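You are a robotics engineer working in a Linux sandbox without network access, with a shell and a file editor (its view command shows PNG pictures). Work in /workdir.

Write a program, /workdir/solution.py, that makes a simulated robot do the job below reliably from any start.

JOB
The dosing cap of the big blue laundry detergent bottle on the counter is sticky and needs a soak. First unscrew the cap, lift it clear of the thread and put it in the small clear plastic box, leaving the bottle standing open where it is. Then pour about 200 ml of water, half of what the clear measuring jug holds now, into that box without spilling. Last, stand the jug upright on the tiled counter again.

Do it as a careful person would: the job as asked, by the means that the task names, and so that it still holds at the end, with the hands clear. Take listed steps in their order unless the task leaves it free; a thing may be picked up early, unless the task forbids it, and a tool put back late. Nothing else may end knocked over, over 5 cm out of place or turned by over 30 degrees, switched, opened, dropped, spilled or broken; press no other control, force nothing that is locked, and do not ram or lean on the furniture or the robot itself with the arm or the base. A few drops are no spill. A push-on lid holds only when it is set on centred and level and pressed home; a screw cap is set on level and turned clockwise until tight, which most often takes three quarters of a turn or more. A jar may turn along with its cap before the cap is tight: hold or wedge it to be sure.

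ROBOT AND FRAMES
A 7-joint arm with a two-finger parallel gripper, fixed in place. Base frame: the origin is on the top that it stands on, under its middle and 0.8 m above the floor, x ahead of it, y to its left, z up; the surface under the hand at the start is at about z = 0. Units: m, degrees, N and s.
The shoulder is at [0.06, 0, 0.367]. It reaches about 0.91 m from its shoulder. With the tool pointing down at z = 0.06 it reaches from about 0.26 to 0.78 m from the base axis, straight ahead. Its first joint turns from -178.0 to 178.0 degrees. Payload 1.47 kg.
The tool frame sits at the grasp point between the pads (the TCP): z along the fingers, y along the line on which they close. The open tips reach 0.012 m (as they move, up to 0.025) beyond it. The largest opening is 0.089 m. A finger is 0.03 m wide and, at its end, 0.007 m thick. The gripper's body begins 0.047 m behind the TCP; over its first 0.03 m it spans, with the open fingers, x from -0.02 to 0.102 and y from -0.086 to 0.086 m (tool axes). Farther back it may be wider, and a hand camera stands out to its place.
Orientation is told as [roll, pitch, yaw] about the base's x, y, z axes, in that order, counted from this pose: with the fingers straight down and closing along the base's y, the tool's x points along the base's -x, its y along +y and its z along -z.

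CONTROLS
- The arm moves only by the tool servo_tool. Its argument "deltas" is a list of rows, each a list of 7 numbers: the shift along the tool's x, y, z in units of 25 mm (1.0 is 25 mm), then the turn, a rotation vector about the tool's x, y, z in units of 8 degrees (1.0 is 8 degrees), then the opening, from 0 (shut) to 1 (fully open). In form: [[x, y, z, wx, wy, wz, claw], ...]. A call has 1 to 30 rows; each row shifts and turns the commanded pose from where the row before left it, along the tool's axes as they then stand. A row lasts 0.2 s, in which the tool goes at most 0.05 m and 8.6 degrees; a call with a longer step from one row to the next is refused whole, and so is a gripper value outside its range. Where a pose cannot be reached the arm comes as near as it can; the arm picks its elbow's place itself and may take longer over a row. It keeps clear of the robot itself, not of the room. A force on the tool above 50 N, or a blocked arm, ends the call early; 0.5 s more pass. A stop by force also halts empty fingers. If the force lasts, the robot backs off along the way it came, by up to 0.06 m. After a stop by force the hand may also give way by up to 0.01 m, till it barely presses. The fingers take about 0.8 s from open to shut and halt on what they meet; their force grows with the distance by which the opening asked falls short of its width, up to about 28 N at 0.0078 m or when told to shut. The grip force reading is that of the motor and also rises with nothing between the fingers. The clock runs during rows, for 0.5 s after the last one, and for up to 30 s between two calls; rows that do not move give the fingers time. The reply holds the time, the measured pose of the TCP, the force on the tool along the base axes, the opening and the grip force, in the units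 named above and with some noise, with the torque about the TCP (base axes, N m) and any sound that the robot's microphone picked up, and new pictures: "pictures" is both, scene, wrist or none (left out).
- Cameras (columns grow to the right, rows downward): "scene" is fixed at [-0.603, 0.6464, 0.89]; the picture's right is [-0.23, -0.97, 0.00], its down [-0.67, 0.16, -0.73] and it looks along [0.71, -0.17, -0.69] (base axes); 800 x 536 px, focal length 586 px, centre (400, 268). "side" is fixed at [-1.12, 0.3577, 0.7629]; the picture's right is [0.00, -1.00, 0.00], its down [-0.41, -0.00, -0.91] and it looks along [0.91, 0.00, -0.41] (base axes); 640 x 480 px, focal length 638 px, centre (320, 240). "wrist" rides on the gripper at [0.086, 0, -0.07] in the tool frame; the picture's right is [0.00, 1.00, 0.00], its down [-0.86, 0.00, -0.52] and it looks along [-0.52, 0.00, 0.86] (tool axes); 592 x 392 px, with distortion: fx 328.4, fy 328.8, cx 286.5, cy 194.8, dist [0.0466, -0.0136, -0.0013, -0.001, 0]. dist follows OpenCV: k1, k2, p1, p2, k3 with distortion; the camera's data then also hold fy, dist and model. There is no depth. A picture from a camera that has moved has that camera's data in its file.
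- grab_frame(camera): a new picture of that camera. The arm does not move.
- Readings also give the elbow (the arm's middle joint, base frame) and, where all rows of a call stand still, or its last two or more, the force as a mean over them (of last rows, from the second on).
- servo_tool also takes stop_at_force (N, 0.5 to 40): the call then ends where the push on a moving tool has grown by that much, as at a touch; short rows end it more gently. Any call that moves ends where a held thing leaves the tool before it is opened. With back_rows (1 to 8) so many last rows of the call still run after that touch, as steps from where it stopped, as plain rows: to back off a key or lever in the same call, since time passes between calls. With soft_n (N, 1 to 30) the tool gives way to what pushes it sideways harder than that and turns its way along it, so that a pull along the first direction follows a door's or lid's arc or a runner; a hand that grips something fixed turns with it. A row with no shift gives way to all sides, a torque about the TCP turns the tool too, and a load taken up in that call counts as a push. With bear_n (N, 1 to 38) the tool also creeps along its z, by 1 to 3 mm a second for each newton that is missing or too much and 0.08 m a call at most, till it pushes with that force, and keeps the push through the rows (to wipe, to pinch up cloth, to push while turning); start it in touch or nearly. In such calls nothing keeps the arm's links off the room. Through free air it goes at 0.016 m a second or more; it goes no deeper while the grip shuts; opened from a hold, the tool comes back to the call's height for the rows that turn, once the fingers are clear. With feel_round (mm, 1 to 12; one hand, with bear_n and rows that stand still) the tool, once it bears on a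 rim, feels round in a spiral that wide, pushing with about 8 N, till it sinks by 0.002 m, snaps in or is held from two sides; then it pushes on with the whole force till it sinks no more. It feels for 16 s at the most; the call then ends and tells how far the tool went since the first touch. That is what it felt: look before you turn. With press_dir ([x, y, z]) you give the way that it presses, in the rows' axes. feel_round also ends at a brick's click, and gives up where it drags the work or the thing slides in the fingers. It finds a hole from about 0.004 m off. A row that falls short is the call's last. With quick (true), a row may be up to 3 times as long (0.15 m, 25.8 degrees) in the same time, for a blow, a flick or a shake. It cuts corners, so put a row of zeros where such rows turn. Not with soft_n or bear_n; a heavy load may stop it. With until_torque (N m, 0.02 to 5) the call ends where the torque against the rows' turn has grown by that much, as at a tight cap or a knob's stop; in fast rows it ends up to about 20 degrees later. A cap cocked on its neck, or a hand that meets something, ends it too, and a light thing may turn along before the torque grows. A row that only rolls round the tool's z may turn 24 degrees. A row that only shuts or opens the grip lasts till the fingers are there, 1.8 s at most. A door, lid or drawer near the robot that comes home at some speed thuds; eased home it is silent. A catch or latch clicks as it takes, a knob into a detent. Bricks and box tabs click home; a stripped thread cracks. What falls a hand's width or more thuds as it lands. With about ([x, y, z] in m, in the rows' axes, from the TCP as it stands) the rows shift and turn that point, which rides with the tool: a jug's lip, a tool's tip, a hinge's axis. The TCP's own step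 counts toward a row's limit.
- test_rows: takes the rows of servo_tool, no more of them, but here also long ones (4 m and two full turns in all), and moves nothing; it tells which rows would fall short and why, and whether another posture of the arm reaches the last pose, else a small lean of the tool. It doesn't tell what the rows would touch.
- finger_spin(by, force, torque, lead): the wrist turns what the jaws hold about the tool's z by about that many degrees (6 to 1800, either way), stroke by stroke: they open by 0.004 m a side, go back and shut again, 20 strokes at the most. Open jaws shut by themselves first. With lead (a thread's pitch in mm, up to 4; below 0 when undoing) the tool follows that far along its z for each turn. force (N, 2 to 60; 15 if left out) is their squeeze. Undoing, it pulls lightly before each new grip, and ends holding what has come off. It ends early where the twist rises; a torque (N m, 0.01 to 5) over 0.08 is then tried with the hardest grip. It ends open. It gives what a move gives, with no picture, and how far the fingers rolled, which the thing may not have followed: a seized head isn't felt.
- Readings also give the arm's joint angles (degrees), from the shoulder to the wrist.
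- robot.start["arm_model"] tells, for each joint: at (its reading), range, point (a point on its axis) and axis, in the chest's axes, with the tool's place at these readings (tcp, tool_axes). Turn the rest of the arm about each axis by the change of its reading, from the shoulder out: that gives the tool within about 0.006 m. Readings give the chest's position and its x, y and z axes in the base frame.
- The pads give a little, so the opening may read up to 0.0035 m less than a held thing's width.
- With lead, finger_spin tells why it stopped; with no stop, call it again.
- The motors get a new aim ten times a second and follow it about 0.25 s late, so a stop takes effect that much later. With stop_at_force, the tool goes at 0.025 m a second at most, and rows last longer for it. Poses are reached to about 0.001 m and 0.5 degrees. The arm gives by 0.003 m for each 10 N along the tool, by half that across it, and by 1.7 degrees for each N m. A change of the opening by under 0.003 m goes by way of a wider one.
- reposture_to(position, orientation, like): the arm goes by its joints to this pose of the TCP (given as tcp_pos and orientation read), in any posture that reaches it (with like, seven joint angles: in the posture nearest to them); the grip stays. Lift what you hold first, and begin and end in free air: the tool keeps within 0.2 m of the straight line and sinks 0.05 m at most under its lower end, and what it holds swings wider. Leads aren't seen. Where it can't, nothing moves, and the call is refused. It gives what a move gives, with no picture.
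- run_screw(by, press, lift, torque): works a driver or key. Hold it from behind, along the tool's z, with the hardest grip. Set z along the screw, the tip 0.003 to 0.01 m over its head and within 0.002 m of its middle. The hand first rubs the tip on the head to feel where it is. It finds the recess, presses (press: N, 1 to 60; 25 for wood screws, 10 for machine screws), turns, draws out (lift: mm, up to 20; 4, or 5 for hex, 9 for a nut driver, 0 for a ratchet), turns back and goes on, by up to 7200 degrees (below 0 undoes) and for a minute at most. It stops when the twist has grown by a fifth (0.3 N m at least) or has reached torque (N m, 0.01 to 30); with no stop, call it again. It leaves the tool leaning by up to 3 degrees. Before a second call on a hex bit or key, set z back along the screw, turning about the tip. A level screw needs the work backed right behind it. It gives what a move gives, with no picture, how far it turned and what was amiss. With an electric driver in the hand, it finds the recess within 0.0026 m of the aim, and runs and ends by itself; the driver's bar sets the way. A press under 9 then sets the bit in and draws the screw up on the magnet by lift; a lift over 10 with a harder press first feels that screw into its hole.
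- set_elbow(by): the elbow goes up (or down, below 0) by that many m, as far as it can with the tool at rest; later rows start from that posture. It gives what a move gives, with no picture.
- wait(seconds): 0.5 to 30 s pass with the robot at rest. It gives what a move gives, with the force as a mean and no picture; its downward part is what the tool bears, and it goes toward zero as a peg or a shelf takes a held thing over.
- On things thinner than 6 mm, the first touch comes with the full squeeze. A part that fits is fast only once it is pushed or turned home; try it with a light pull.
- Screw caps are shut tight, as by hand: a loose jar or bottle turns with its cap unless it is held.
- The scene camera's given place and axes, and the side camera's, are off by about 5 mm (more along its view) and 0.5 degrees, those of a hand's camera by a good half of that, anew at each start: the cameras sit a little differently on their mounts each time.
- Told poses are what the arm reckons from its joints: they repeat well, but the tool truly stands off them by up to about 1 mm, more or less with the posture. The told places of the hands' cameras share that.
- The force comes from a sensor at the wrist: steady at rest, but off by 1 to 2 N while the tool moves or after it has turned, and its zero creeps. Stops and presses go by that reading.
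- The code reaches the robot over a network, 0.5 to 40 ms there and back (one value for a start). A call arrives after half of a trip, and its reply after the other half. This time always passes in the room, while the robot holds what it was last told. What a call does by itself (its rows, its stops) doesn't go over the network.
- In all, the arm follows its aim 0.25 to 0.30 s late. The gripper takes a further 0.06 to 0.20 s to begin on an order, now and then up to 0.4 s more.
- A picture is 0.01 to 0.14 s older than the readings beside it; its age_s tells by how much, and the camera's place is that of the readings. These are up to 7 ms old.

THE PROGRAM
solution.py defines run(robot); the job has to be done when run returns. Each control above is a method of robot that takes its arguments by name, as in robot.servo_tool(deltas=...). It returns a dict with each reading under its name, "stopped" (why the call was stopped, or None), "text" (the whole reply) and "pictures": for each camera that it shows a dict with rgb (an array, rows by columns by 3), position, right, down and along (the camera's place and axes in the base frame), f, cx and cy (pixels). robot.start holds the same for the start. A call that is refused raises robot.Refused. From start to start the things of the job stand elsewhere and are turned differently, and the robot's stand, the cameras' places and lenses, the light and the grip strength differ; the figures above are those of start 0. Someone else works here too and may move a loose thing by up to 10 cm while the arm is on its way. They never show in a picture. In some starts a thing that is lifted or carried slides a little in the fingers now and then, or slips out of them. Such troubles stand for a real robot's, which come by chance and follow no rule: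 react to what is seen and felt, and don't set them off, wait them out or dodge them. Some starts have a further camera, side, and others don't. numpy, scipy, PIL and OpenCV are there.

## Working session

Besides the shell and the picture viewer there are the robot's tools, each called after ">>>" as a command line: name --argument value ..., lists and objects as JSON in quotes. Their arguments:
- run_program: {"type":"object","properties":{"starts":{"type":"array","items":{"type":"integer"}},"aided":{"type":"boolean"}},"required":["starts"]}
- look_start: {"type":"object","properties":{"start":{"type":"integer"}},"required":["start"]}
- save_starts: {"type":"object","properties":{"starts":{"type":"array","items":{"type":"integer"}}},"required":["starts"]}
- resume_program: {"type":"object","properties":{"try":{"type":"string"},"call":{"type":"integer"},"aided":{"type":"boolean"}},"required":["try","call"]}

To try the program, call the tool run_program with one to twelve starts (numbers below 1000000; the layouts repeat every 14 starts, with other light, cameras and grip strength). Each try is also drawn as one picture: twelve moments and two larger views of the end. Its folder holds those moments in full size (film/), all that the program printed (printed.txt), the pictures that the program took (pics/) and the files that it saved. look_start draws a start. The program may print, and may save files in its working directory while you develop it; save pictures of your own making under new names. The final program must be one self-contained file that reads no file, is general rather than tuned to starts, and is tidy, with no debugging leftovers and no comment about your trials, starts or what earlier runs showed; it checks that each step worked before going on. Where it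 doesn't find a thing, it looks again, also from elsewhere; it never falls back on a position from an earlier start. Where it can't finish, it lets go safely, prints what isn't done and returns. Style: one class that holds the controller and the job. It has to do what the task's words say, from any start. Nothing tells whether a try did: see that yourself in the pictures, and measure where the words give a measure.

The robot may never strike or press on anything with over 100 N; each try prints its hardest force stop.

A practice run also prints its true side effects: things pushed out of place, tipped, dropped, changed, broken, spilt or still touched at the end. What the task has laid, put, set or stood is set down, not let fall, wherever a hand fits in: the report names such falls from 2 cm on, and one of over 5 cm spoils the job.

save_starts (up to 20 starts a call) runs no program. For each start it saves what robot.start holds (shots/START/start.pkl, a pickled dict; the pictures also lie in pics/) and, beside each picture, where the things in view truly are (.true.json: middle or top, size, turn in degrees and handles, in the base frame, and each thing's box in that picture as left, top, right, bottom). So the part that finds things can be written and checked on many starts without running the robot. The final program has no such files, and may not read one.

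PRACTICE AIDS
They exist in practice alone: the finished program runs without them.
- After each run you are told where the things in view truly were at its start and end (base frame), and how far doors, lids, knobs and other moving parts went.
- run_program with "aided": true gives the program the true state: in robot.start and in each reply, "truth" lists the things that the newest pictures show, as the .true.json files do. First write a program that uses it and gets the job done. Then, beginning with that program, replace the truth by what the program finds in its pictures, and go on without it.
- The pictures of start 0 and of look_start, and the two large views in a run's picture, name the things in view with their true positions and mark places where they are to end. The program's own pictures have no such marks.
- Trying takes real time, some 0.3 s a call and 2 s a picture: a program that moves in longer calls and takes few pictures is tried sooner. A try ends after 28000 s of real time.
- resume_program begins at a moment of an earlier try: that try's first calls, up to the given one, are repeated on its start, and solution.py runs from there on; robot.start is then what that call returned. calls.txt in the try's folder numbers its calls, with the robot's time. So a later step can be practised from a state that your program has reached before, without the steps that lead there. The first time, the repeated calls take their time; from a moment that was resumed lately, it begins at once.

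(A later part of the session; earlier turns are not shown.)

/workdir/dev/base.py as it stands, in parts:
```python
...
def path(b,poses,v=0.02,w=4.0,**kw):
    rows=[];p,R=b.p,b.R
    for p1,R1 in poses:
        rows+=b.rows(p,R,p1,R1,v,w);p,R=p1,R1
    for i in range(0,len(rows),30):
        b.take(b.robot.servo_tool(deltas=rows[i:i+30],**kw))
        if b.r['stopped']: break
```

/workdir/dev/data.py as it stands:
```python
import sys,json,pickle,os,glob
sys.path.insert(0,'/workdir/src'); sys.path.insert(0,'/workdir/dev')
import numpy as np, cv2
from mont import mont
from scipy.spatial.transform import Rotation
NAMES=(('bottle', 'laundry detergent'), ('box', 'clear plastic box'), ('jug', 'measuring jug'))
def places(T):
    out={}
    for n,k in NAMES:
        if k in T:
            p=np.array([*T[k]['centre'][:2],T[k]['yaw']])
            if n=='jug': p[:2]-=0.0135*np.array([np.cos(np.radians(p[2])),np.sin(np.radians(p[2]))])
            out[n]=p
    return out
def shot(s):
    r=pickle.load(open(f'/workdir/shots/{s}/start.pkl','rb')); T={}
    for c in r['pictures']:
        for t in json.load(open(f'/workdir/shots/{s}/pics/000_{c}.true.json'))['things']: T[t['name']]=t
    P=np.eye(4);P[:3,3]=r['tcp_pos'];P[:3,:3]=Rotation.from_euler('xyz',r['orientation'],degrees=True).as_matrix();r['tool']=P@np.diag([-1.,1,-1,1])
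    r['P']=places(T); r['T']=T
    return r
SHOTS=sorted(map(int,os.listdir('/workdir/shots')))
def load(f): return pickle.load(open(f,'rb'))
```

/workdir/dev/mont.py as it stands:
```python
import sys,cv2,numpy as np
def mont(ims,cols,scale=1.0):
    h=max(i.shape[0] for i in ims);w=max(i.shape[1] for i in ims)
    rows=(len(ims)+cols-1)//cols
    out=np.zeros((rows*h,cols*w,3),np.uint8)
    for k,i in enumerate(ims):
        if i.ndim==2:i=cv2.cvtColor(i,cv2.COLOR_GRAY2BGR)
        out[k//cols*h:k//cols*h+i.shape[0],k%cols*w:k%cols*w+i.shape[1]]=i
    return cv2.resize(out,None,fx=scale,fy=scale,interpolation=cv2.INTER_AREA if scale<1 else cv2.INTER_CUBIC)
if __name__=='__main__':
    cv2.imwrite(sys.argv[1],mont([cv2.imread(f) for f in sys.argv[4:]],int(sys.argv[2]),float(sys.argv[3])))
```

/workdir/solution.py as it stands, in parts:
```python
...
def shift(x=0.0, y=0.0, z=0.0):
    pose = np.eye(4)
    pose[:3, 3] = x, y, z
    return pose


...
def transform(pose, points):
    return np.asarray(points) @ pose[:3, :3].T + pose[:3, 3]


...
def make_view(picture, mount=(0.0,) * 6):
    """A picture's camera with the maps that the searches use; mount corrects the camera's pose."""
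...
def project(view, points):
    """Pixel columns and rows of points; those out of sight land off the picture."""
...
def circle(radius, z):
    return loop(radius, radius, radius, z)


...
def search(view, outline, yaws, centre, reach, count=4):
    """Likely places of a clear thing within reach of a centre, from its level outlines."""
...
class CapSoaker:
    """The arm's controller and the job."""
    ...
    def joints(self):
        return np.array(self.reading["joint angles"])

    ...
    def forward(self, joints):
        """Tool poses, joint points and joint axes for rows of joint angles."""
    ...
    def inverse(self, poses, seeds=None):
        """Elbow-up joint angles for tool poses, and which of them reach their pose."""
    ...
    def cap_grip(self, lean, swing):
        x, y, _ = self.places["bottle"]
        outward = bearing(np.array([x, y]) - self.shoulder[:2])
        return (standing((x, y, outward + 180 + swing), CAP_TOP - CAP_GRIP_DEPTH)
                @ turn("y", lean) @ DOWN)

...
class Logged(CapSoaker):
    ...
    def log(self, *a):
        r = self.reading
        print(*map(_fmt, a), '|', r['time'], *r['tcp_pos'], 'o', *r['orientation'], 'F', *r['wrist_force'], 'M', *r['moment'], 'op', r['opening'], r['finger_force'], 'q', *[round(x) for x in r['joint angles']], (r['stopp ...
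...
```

View /workdir/runs/018_start6/film.png

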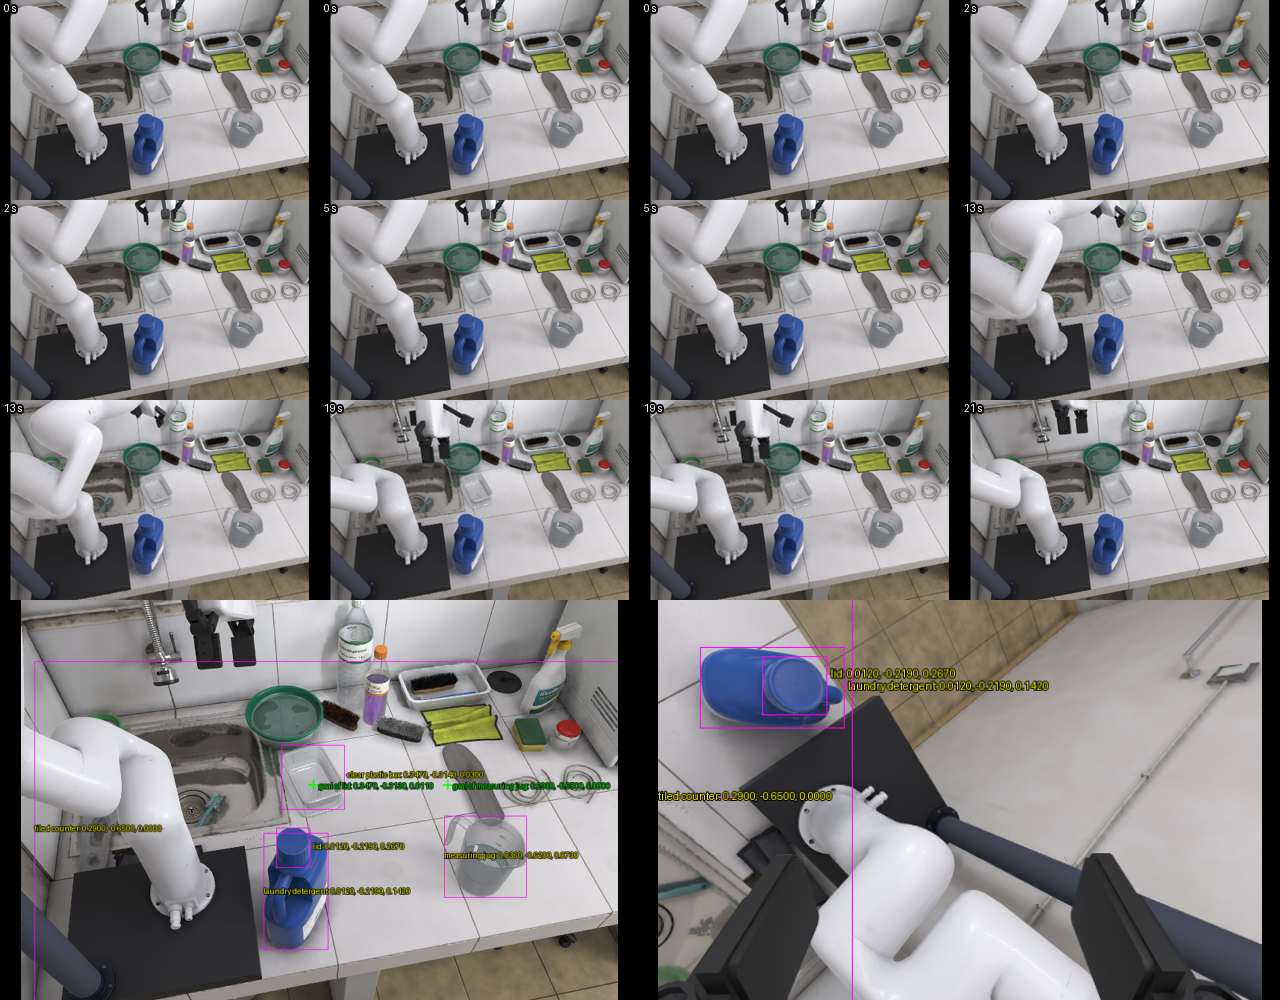

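```bash
cd /workdir/dev && cat > t_elbow.py <<'E'
from data import *
sys.path.insert(0,'/workdir')
from solution import *
class R:
    def __init__(s,r): s.start=r
np.set_printoptions(precision=3,suppress=True,linewidth=200)
r=shot(6); a=CapSoaker(R(r)); a.places=dict(r['P'])
print(a.limits)
t,p,ax=a.forward(np.array([[0,0,0,0,0,0,0.]])); print(p[0],ax[0],t[0])
for q in ([-80,-47,17,120,-26,120,37],[-41,-60,-20,139,-22,79,21]):
    t,p,ax=a.forward(np.array([q],float)); print(p[0,3],ax[0,3],[round(float(np.hypot(*((p[0,3]+s*ax[0,3])[:2]-(-.095,.175)))),3) for s in (-.12,-.08,-.04,0,.04,.08,.12)])
for z in (0,.055,.065,.12,.2):
    j,ok=a.inverse((a.cap_grip(0,0)@shift(z=-z))[None]); t,p,ax=a.forward(j); print(z,j[0].round(),p[0,3],[round(float(np.hypot(*((p[0,3]+s*ax[0,3])[:2]-(-.095,.175)))),3) for s in (-.12,-.08,-.04,0,.04,.08,.12)])
ims=[]
for s in (6,3,10):
  r=shot(s); a=CapSoaker(R(r))
  for c in ('scene','side'):
    v=make_view(r['pictures'][c]); im=r['pictures'][c]['rgb'][:,:,::-1].copy()
    t,p,ax=a.forward(a.joints[None])
    for s in (-.12,-.08,-.04,0,.04,.08,.12):
        P=p[0,3]+s*ax[0,3]; u=project(v,P); d=transform(np.linalg.inv(v['pose']),P)[2]
        cv2.circle(im,tuple(map(int,u)),2,(0,0,255) if s>0 else (255,0,0),-1)
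        if abs(s)==.04: cv2.circle(im,tuple(map(int,u)),int(.055*v['lens'][0,0]/d),(0,0,255) if s>0 else (255,0,0),1)
    for z in np.arange(.1,1,.1): cv2.circle(im,tuple(map(int,project(v,np.array([-.095,.175,z])))),2,(0,255,0),-1)
    ims.append(im)
cv2.imwrite('../pics/e1.png',mont(ims,2,0.8))
E
python t_elbow.py
```

```text
[[-175.  175.]
 [-116.  118.]
 [-175.  175.]
 [  -3.  181.]
 [-175.  175.]
 [ -95.  178.]
 [-175.  175.]]
[[ 0.06   0.     0.367]
 [ 0.06   0.     0.367]
 [ 0.06   0.     0.66 ]
 [ 0.113  0.     0.66 ]
 [ 0.035  0.     1.003]
 [ 0.035  0.     1.003]
 [-0.041  0.     1.1  ]] [[ 0.  0.  1.]
 [ 0.  1.  0.]
 [-0.  0.  1.]
 [ 0.  1.  0.]
 [-0.  0.  1.]
 [ 0.  1. -0.]
 [-0. -0.  1.]] [[-1.    -0.    -0.    -0.041]
 [ 0.    -1.    -0.    -0.   ]
 [-0.    -0.     1.     1.249]
 [ 0.     0.     0.     1.   ]]
[0.044 0.18  0.604] [ 0.907  0.362 -0.214] [0.049, 0.071, 0.103, 0.139, 0.176, 0.214, 0.253]
[-0.125  0.137  0.556] [0.746 0.597 0.296] [0.162, 0.124, 0.086, 0.048, 0.014, 0.032, 0.069]
0 [-102.  -51.    0.  165.    0.   66.    0.] [0.102 0.191 0.591] [0.09, 0.123, 0.16, 0.198, 0.236, 0.275, 0.314]
0.055 [-102.  -53.    0.  157.    0.   76.    0.] [0.104 0.199 0.585] [0.095, 0.127, 0.163, 0.2, 0.238, 0.277, 0.316]
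0.065 [-102.  -53.    0.  156.    0.   78.    0.] [0.104 0.199 0.585] [0.095, 0.127, 0.163, 0.2, 0.238, 0.277, 0.316]
0.12 [-102.  -52.    0.  146.    0.   86.    0.] [0.103 0.194 0.589] [0.092, 0.125, 0.161, 0.199, 0.237, 0.276, 0.315]
0.2 [-102.  -48.    0.  131.    0.   97.    0.] [0.099 0.178 0.603] [0.082, 0.118, 0.155, 0.194, 0.233, 0.273, 0.312]
```

View /workdir/pics/e1.png

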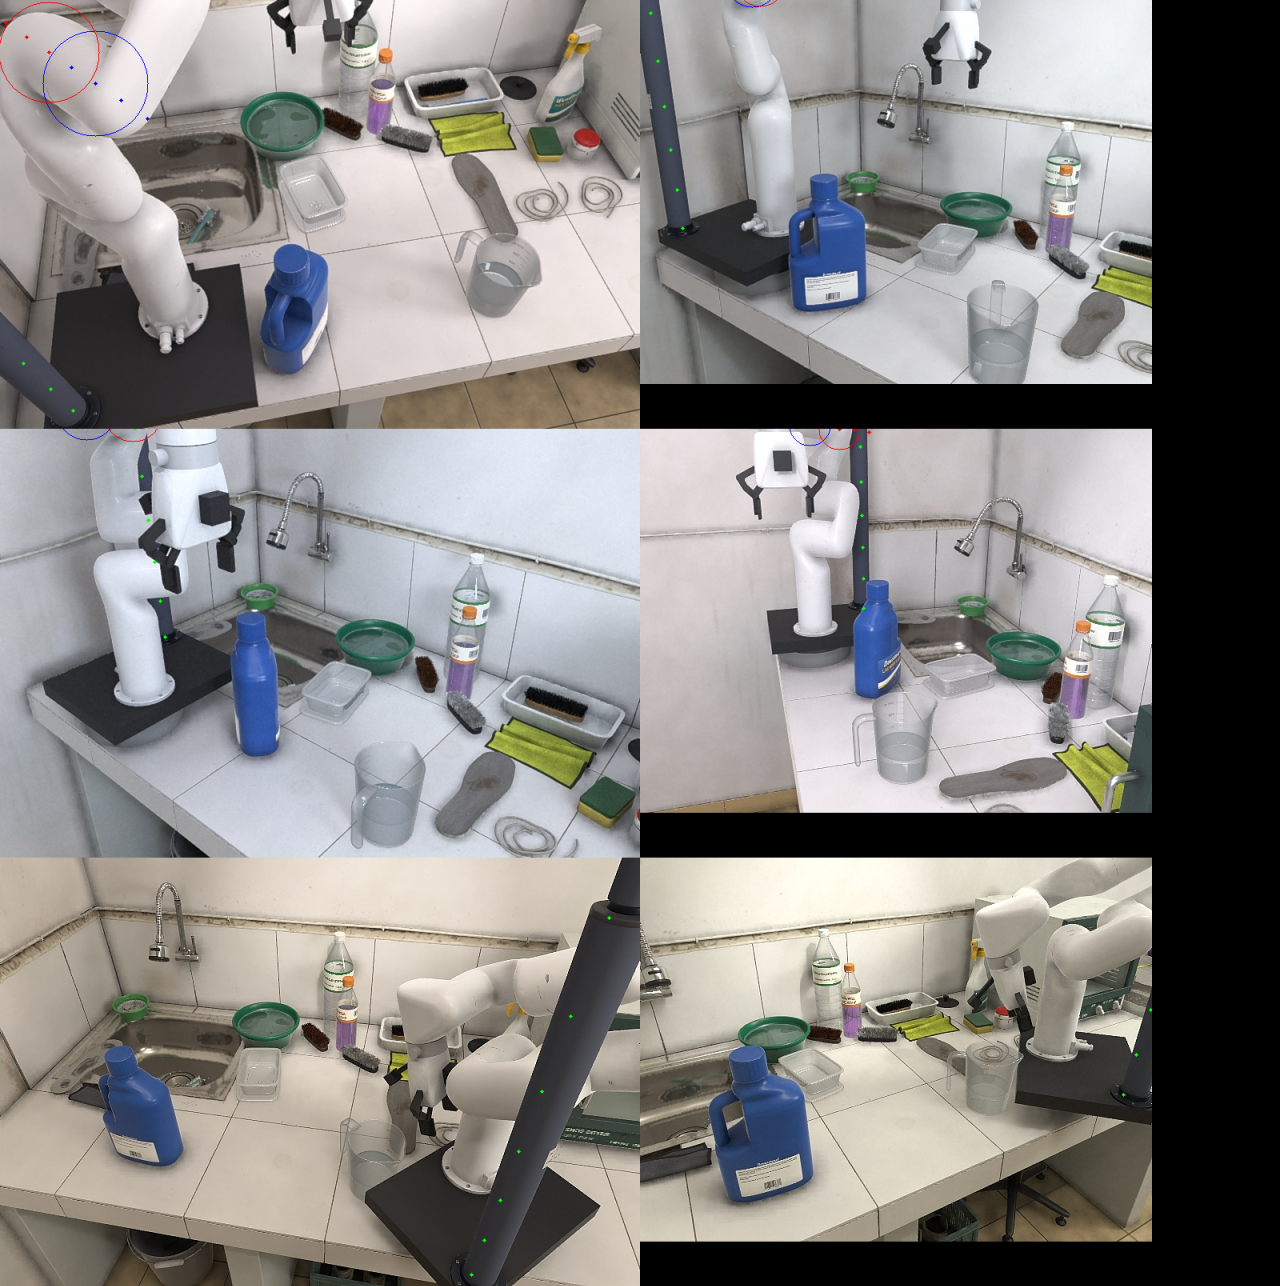

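```bash
cd /workdir/dev && cat > t_elbow2.py <<'E'
from data import *
sys.path.insert(0,'/workdir')
from solution import *
import re
class R:
    def __init__(s,r): s.start=r
np.set_printoptions(precision=3,suppress=True,linewidth=200)
r=shot(6); a=CapSoaker(R(r)); a.places=dict(r['P'])
print(r['elbow'],a.forward(a.joints[None])[1][0,2:4])
for q in ([-80,-47,17,120,-26,120,37],[-41,-60,-20,139,-22,79,21]):
    t,p,ax=a.forward(np.array([q],float)); print(t[0,:3,3],p[0,2:5])
for f in sorted(glob.glob('../runs/*/log.txt')):
    best=(9,)
    for l in open(f):
        m=re.search(r' q ((?:-?\d+ ){7})',l.replace('[','').replace(']',' ').replace(',',''))
        if m:
            q=np.array(m.group(1).split(),float); t,p,ax=a.forward(q[None])
            d=min(np.hypot(*((p[0,3]+s*ax[0,3])[:2]-(-.095,.175))) for s in (-.07,0,.04))
            best=min(best,(round(d,3),list(q.astype(int).tolist()),l[-90:].strip()))
    if best[0]<.2: print(f,best)
E
python t_elbow2.py; cd ..; python dev/mont.py pics/e2.png 2 0.8 runs/018_start6/film/08_13s.png runs/018_start6/film/09_19s.png
```

```text
[0.0529, -0.0032, 0.665] [[ 0.019  0.037  0.655]
 [ 0.053 -0.003  0.665]]
[ 0.047 -0.157  0.563] [[ 0.023  0.211  0.567]
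 [ 0.044  0.18   0.604]
 [ 0.192 -0.093  0.767]]
[ 0.125 -0.278  0.478] [[-0.131  0.167  0.514]
 [-0.125  0.137  0.556]
 [ 0.048 -0.142  0.683]]
../runs/010_start0/log.txt (np.float64(0.124), [97, 51, -9, 51, -7, 64, 45], '8 o -0.1 19.9 -130.5 F 0.7 1.3 0.7 M -0.22 0.12 0.0 op 0.0888 0.0 q 97 51 -9 51 -7 64 45')
../runs/010_start13/log.txt (np.float64(0.17), [-10, -16, 14, 137, 4, 59, 101], 'o 0.1 -0.1 80.0 F 0.2 -0.3 -0.4 M 0.05 0.03 0.0 op 0.0887 0.2 q -10 -16 14 137 4 59 101')
../runs/010_start16/log.txt (np.float64(0.054), [127, 28, -53, 115, -3, 38, 82], '24.8 178.1 F -0.3 0.4 -3.5 M -0.27 -0.06 -0.04 op 0.0067 27.9 q 127 28 -53 115 -3 38 82')
../runs/010_start5/log.txt (np.float64(0.133), [-43, -30, 0, 126, -1, 84, -26], '0.7 -0.2 163.2 F 1.3 0.3 -0.8 M -0.04 0.17 0.01 op 0.0887 0.0 q -43 -30 0 126 -1 84 -26')
../runs/010_start6/log.txt (np.float64(0.12), [-99, -52, -2, 146, -2, 86, 2], '0.4 -0.1 77.6 F -0.9 1.9 -0.4 M -0.28 -0.13 -0.01 op 0.0888 0.0 q -99 -52 -2 146 -2 86 2')
../runs/012_start0/log.txt (np.float64(0.105), [104, 18, -20, 116, -27, 45, 104], '24.9 178.9 F 0.2 0.4 -5.2 M -0.36 0.06 -0.02 op 0.0072 27.9 q 104 18 -20 116 -27 45 104')
../runs/012_start1/log.txt (np.float64(0.112), [-33, -37, -26, 158, -19, 57, 16], '0.2 0.3 119.8 F -0.1 -0.5 1.0 M 0.06 -0.03 0.0 op 0.0883 0.0 q -33 -37 -26 158 -19 57 16')
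../runs/012_start11/log.txt (np.float64(0.148), [-31, -29, -24, 146, -13, 62, 12], '.0 0.1 121.7 F -0.1 0.5 -0.4 M -0.07 -0.01 0.0 op 0.0889 0.0 q -31 -29 -24 146 -13 62 12')
../runs/012_start12/log.txt (np.float64(0.169), [79, 25, -19, 121, -48, 62, -20], '.1 -46.9 -76.0 F 0.9 -1.2 -3.3 M 0.4 0.25 0.09 op 0.0065 27.8 q 79 25 -19 121 -48 62 -20')
../runs/012_start13/log.txt (np.float64(0.17), [-10, -16, 14, 137, 4, 59, 101], '6 o 0.0 0.0 80.1 F 0.2 -0.2 -0.6 M 0.03 0.03 0.0 op 0.0887 0.1 q -10 -16 14 137 4 59 101')
../runs/012_start2/log.txt (np.float64(0.069), [124, 24, -49, 117, -10, 38, 87], '6 24.5 177.9 F -1.0 -1.1 -1.5 M -0.1 0.05 0.06 op 0.0062 27.9 q 124 24 -49 117 -10 38 87')
../runs/012_start3/log.txt (np.float64(0.148), [6, -50, 26, 162, 22, 68, 85], '3 o 0.4 0.1 109.8 F -0.3 -0.2 0.2 M 0.02 -0.04 0.0 op 0.0888 0.1 q 6 -50 26 162 22 68 85')
../runs/012_start4/log.txt (np.float64(0.18), [50, -4, 14, 164, -8, 21, 8], 'o 3.9 -0.2 -116.7 F -0.3 -0.1 0.4 M 0.04 -0.05 0.02 op 0.006 27.6 q 50 -4 14 164 -8 21 8')
../runs/012_start5/log.txt (np.float64(0.035), [-47, -54, -33, 139, -22, 90, 4], '-4.3 0.0 108.1 F 0.2 0.0 -0.4 M -0.01 0.03 0.0 op 0.0887 0.1 q -47 -54 -33 139 -22 90 4')
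../runs/012_start6/log.txt (np.float64(0.093), [-92, -53, -8, 160, -7, 73, -98], "e arm was blocked (arm near the robot's body); the commanded pose is now the measured one")
../runs/012_start7/log.txt (np.float64(0.113), [101, 14, -4, 108, 1, 58, 104], '-0.1 -0.1 171.9 F 0.3 -0.3 0.2 M 0.06 0.05 -0.01 op 0.0572 27.6 q 101 14 -4 108 1 58 104')
../runs/012_start8/log.txt (np.float64(0.154), [13, -34, 16, 155, 10, 58, 96], '-0.2 -0.1 105.1 F 0.1 0.2 -0.2 M -0.03 0.01 -0.01 op 0.0744 0.0 q 13 -34 16 155 10 58 96')
../runs/018_start0/log.txt (np.float64(0.114), [96, 45, -4, 44, -12, 77, 49], '-0.2 19.9 -133.6 F 0.0 -0.3 -0.5 M 0.04 -0.03 0.0 op 0.0756 0.0 q 96 45 -4 44 -12 77 49')
../runs/018_start12/log.txt (np.float64(0.097), [-79, -64, 36, 122, 41, 105, 78], '.4 -3.0 58.6 F 0.2 0.5 -0.7 M -0.06 -0.05 -0.05 op 0.0887 0.0 q -79 -64 36 122 41 105 78')
../runs/018_start6/log.txt (np.float64(0.014), [-41, -60, -20, 139, -22, 79, 21], '20.3 105.0 F -0.9 3.1 0.3 M -0.41 -0.11 -0.04 op 0.0888 0.1 q -41 -60 -20 139 -22 79 21')
```

View /workdir/pics/e2.png

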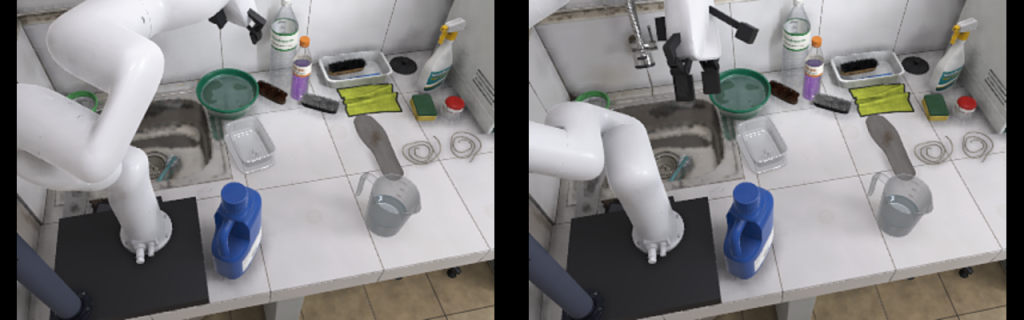

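```bash
cd /workdir && cat > dev/lg.py <<'E'
import sys,re
skip=sys.argv[2].split(',') if len(sys.argv)>2 else []
for l in open(f'/workdir/runs/{sys.argv[1]}/log.txt'):
    a,b=l.rstrip().split(' | ',1); w=a.split()[0]
    if w in skip: continue
    a=a.replace('0.','.').replace('.000','').replace(' view','').replace(' -> None','')
    if w=='sightings':
        m=re.findall(r'\(\(([^()]*)\) ([^()]*)\)',a); m.sort(key=lambda x:-float(x[1] or 0)); print('   see',a.split()[1],*[f'({p}) {s}' for p,s in m[:2]]); continue
    if w in('look','still_there','locate','bottle_turn','WATER','read_jug','PINCH','plan_stroke','plan_pour','cap_in_box','box_in_place'): print('  ',a); continue
    b=b.replace('0.','.')
    if w in('grip','load'): print(a,'|',b.split()[0],re.search(r'F .* q',b).group(0)[:-2]); continue
    print(a,'|',re.sub(r' M .* q',' q',b) if w!='twist' else b)
E
python dev/lg.py 018_start12 still_there,grip
```

```text
   look 1 scene
   see bottle (.501 .046 -164) .929
   look 2 side
   see bottle (.484 .042 186) .923
   look 3 scene
   see box (.318 .358 12) .378 (-.110 -.037 104.400) .312
   look 4 side
   see box (.274 .848 39.600) .282 (.572 -.197 9.300) .226
   look 5 scene
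   see jug (.451 .182 .750) .277 (.361 .707 51.750) .231
   look 6 side
   see jug (.180 -.041 27.750) .162 (.436 .176 -9) .145
follow (T(.373 .011 .492)) .040 8 -> True | 11.3 .373 .0115 .4925 o -9.4 -3.0 58.6 F .2 .5 -.7 q -79 -64 36 122 41 105 78
reposture (54.218 -28.827  128.809 .006 6.008 -.017) | 18.0 .3001 .3341 .4597 o .1 19.8 -125.5 F .1 1.3 -1.1 q 52 -29 2 129 1 60 -1
follow (T(.300 .334 .460)) .040 8 -> True | 19.2 .3005 .3336 .4599 o -.3 2.2 -126.3 F .1 1.3 -1.4 q 52 -29 1 129 1 60 0
   look 7 wrist
   see box (.313 .345 12.300) .535 (.308 .369 12) .400
   locate box ->
reposture (5.969 -3.062  129.698 .006 6.353 -.018) | 23.0 .463 .0429 .4605 o .0 19.9 -174.0 F .6 1.7 -1.2 q 6 -30 0 130 0 61 0
follow (T(.463 .042 .460)) .040 8 -> True | 25.0 .4634 .0417 .4593 o .0 19.9 -174.0 F .4 1.5 -1.1 q 6 -30 0 130 0 60 0
   look 8 wrist
   see bottle (.498 .038 -172) .962
   locate bottle ->
follow (T(.421 .168 .460)) .040 8 -> True | 28.3 .4207 .167 .4591 o .3 19.9 -154.8 F .7 1.2 -1.3 q 16 -32 7 131 5 61 -4
   look 9 wrist
   see jug (.447 .173 4.500) .483 (.331 .309 -126) .129
   locate jug ->
   plan_stroke -> (0 -105 105)
follow (T(.498 .038 .395)) .040 8 -> True | 32.5 .4977 .0362 .3943 o .0 .0 -174.9 F .4 1.5 -1.3 q 6 -8 -1 114 0 73 0
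   look 10 wrist
   see bottle (.496 .039 -168) .960
follow (T(.496 .039 .340)) .040 8 -> True | 36.9 .495 .0387 .3396 o .1 .1 8.0 F .0 1.1 -.5 q 0 -7 5 122 1 65 105
   look 11 wrist
   see bottle (.497 .040 -17) .921
follow (T(.497 .040 .320)) .020 8 -> True | 38.8 .497 .0387 .32 o .1 .1 8.1 F .3 1.3 -.9 q 0 -5 5 124 0 61 105
follow (T(.497 .040 .275)) (stop_at_force 6) -> True | 41.2 .4971 .039 .2749 o .1 .1 8.1 F .2 -.3 .1 q 0 -2 5 128 0 54 105
   look 12 wrist
   see bottle (.498 .040 -17) .888
   bottle_turn -> 
twist 0 1 (bear_n 22) (soft_n 1) (press_dir (-.002 - 1)) | 46.7 .4972 .039 .2754 o -.2 .1 8.2 F -.6 1.0 22.6 M .03 .1 .0 op .0576 27.1 q 0 -2 5 129 0 54 105
twist 6 1 (bear_n 22) (soft_n 2) (press_dir (-.002 - 1)) | 48.5 .4971 .0388 .2754 o -.1 .0 84.7 F .5 .3 22.6 M .02 .21 -.66 op .0576 27.7 q 0 -2 5 129 0 54 100
twist 18 3 (bear_n 22) (soft_n 3) (press_dir (-.002 - 1)) | 5.2 .4968 .0387 .2755 o -.1 .0 103.3 F 1.0 -.2 2.5 M .05 .1 -.25 op .0576 27.6 q 0 -2 5 129 0 54 82
twist 0 1 (bear_n 1) (soft_n 3) (press_dir (-.002 - 1)) | 53.2 .4965 .0391 .2755 o -.3 .0 103.8 F 1.3 .5 3.2 M -.06 .02 -.01 op .0576 27.6 q 0 -3 5 129 0 54 81
follow (T(.497 .040 .275)) .040 8 -> True | 56.0 .4963 .0391 .2731 o .3 .0 79.9 F -.2 -.2 .2 q 0 -2 5 129 0 54 105
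   look 13 wrist
   see bottle (.498 .040 -166) .889
   bottle_turn -> 4
follow (T(.497 .040 .277)) .040 8 -> True | 64.8 .4971 .0389 .2763 o .6 -.5 -69.6 F .4 -2.6 -5.9 q 4 -3 1 129 0 53 -105
follow (T(.497 .040 .275)) .040 8 -> True | 73.2 .4974 .0396 .2752 o -.1 .0 8.2 F -.1 .3 .1 q 0 -2 5 128 0 54 105
follow (T(.497 .040 .277)) .040 8 -> True | 81.4 .4973 .0385 .2786 o .0 -.1 -69.6 F -.1 -2.7 -.1 q 4 -2 1 128 0 54 -105
follow (T(.497 .040 .332)) (stop_at_force 5) -> True | 84.2 .4972 .0398 .334 o .0 -.1 -69.7 F .2 .1 .0 q 4 -6 1 122 0 64 -105
follow (T(.497 .040 .400)) .040 8 -> True | 85.6 .4967 .0398 .401 o -.1 -.1 -69.7 F -.2 .2 -.2 q 4 -8 1 113 0 75 -105
reposture (55.731 -7.348  112.946 .002 74.392 43.426) | 9.0 .3082 .3652 .4001 o .2 .1 -167.5 F .7 .8 -.7 q 52 -7 4 113 0 74 43
follow (T(.308 .365 .234)) .040 8 -> True | 92.0 .3083 .3648 .234 o -.2 .0 -168.0 F .3 .8 -.6 q 51 2 5 131 0 47 44
   look 14 wrist
   see box (.312 .346 11.400) .479 (.306 .373 11.700) .355
follow (T(.307 .365 .114)) .040 8 -> True | 94.3 .3067 .3656 .1143 o -.2 .0 -168.0 F .4 .4 -.6 q 55 18 1 135 0 27 44
follow (T(.307 .365 .022)) (stop_at_force 3) -> False | 98.5 .3072 .3668 .0344 o -.3 .0 -168.0 F -.3 .3 1.3 q 55 32 1 133 -1 16 45 stopped in row 3: the force on the tool changed by as much as was aske
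follow (T(.307 .365 .144)) .020 8 -> True | 101.7 .3071 .3648 .1439 o .0 .2 -167.5 F -.2 .3 -.1 q 54 13 2 135 -1 32 44
follow (T(.314 .349 .280)) .040 8 -> True | 105.1 .3143 .3489 .2803 o -.1 9.9 -126.1 F -.3 -.3 .0 q 52 -10 2 139 1 41 -1
   look 15 wrist
   see box (.313 .345 12.300) .502 (.309 .364 12) .342
   locate box .280 ->
   see cap (.307 .364 ) .960
   cap_in_box -> (-.002 .020)
   cap_in_box -> (-.002 .020)
follow (T(.314 .349 .400)) .040 8 -> True | 107.6 .3141 .3485 .4001 o -.1 9.9 -126.2 F -.3 -.1 .4 q 51 -17 3 125 1 62 -1
reposture (5.151 -3.964  13.334 .006 6.619 -.018) | 11.2 .459 .0369 .4598 o .0 19.8 -174.8 F .0 -.1 .4 q 5 -31 0 130 0 61 0
follow (T(.459 .036 .460)) .040 8 -> True | 112.2 .4589 .0357 .4605 o -.1 2.3 -174.8 F .3 -.3 -.2 q 5 -31 0 131 0 60 0
   look 16 wrist
   see bottle (.499 .044 -172) .961
   locate bottle ->
follow (T(.435 .172 .280)) .040 8 -> True | 115.7 .4355 .1711 .2803 o .2 1.4 -175.7 F .0 .1 -.1 q 10 -14 16 142 0 42 21
   look 17 wrist
   see jug (.444 .174 ) .350 (.448 .152 -12.750) .095
   locate jug .280 ->
follow (T(.401 .186 .240)) .040 8 -> True | 118.7 .4016 .185 .2398 o .0 2.2 164.3 F .2 -.1 .3 q 3 -18 32 154 -12 29 60
   look 18 wrist
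   see jug (.446 .174 .750) .454 (.449 .144 1.500) .089
   WATER (391.774 .056)
   read_jug -> 391.774
   look 19 scene
   plan_pour (view) -> (T(.019 .053 .123) (T(.363 .239 .110)) 300)
follow (T(.402 .185 .400)) .040 8 -> True | 125.3 .402 .1845 .4 o -.1 2.1 164.3 F .2 -.1 -.3 q 9 -31 23 136 -3 58 47
reposture (25.340 9.644  91.679 5.628 89.985 -135.559) | 129.7 .4819 .2265 .4 o -4.0 11.9 -2.1 F -.6 -.5 1.1 q 25 10 0 92 6 90 -136
follow (T(.482 .227 .201)) .040 8 -> True | 131.6 .4813 .2265 .2008 o -4.1 11.9 -2.2 F -.1 -.9 .9 q 24 19 2 113 6 60 -138
   look 20 wrist
   see jug (.447 .173 .750) .298 (.434 .154 32.250) .105
follow (T(.480 .226 .186)) .015 8 -> True | 134.3 .4793 .226 .1861 o -4.0 11.9 -2.2 F -.2 -.9 .9 q 24 20 2 114 6 57 -138
follow (T(.466 .227 .123)) (stop_at_force 4) -> True | 137.5 .4651 .2269 .1233 o -4.0 11.9 -2.1 F .1 -.1 .4 q 24 25 3 119 6 48 -138
load -> -.060 | 138.6 F -.1 -.1 -.1 M .01 -.01 .0 op .0337 .0
follow (T(.466 .227 .150)) .005 8 -> True | 142.2 .4656 .2265 .1505 o -4.2 11.9 -2.2 F -.3 .1 -5.7 q 24 22 3 118 6 51 -137
load -> 5.680 | 143.3 F -.2 .1 -5.8 M .26 -.12 .0 op .006 27.1
follow (T(.466 .227 .233)) .006 8 -> True | 147.1 .4658 .227 .2339 o -4.2 11.9 -2.3 F -.1 .0 -5.5 q 23 14 4 114 5 63 -136
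follow (T(.419 .249 .233)) .020 5 -> True | 15.7 .4192 .2492 .234 o -4.1 12.0 -8.8 F .3 .5 -5.9 q 26 1 3 132 17 47 -82
   look 21 wrist
   PINCH .333 (.637 1.997 2.552) (.435 .051 -1.069) tilt .312
   look 22 wrist
   see box (.313 .347 12) .264 (.321 .312 12) .211
   box_in_place -> True
follow (T(.410 .261 .187)) .010 3 -> True | 156.6 .4109 .2617 .1872 o 13.6 -29.6 -84.7 F 1.2 .6 -5.5 q 41 15 9 126 -39 58 -22
   look 23 wrist
   PINCH .344 (3.499 -.311 -1.950) (1.140 .144 -1.369) tilt 44.207
follow (T(.409 .262 .184)) .010 1.500 -> True | 159.7 .4096 .2621 .1844 o 18.1 -33.9 -87.7 F .8 .5 -5.8 q 44 17 9 124 -44 62 -16
load -> 5.540 | 16.9 F .7 .4 -5.4 M .32 .0 -.07 op .006 27.6
follow (T(.402 .274 .179)) .010 .400 -> True | 168.6 .4021 .2744 .1803 o 26.3 -44.3 -93.0 F 1.1 .3 -4.7 q 53 25 7 118 -48 74 -9
load 3 -> 4.280 | 172.2 F 1.4 .4 -4.1 M .27 .11 -.14 op .0065 27.4
   look 24 wrist
   PINCH .385 (-.267 .353 -.101) (-.081 -.062 .652) tilt 61.977
follow (T(.400 .277 .182)) .010 .400 -> True | 176.0 .3995 .2784 .1827 o 28.0 -47.1 -93.6 F 1.4 .1 -4.0 q 55 27 7 116 -49 78 -8
load 5 -> 3.620 | 181.6 F 1.6 .4 -3.7 M .22 .15 -.16 op .0065 27.4
   look 25 wrist
   PINCH .425 (-.022 -.209 -.305) (-.037 -.126 -.359) tilt 65.111
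follow (T(.411 .257 .186)) .010 3 -> True | 185.1 .4109 .2586 .1873 o 15.6 -29.5 -86.1 F 1.0 .4 -3.7 q 44 14 7 127 -40 58 -20
   look 26 wrist
   PINCH .369 (-.033 .239 -.107) (.044 .103 .261) tilt 44.939
follow (T(.417 .247 .232)) .010 3 -> True | 19.3 .4171 .2476 .2332 o -2.9 11.6 -82.9 F .3 .9 -4.3 q 29 0 2 134 17 45 -79
follow (T(.469 .223 .232)) .020 5 -> True | 194.1 .4689 .2242 .2332 o -3.0 11.7 -22.0 F .1 .4 -2.9 q 23 13 3 115 7 62 -136
follow (T(.469 .223 .152)) .010 8 -> True | 196.9 .4687 .2238 .1537 o -2.8 11.7 -22.0 F .0 .2 -3.3 q 23 21 4 119 7 50 -137
follow (T(.469 .223 .102)) .003 (stop_at_force 4) -> False | 20.0 .4689 .2234 .1235 o -3.0 11.7 -22.0 F .2 -.2 -2.7 q 24 25 2 119 8 46 -138 stopped in row 13: the force on the tool changed by as much as was ask
follow (T(.485 .221 .202)) .020 8 -> True | 202.9 .4854 .221 .2019 o -3.0 11.7 -22.0 F -.2 -.2 -.7 q 23 18 2 114 7 58 -138
follow (T(.436 .172 .280)) .040 8 -> True | 209.4 .4354 .1719 .2793 o -.2 1.3 -176.0 F .2 .6 -1.3 q 17 -14 9 143 -2 42 23
   look 27 wrist
   see jug (.448 .173 -2.250) .383 (.315 .320 22.500) .105
   locate jug .280 ->
follow (T(.405 .185 .240)) .040 8 -> True | 212.5 .405 .185 .2398 o -.2 2.1 163.8 F .8 .5 -1.0 q 13 -16 20 153 -20 30 66
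   look 28 wrist
   see jug (.448 .173 -2.250) .469 (.475 .146 -128.250) .104
   WATER (186.134 .050)
   read_jug -> 186.134
follow (T(.405 .185 .400)) .040 8 -> True | 216.0 .4044 .1849 .3996 o -.2 2.0 163.8 F .7 .7 -1.3 q 18 -29 15 136 -9 58 52
```

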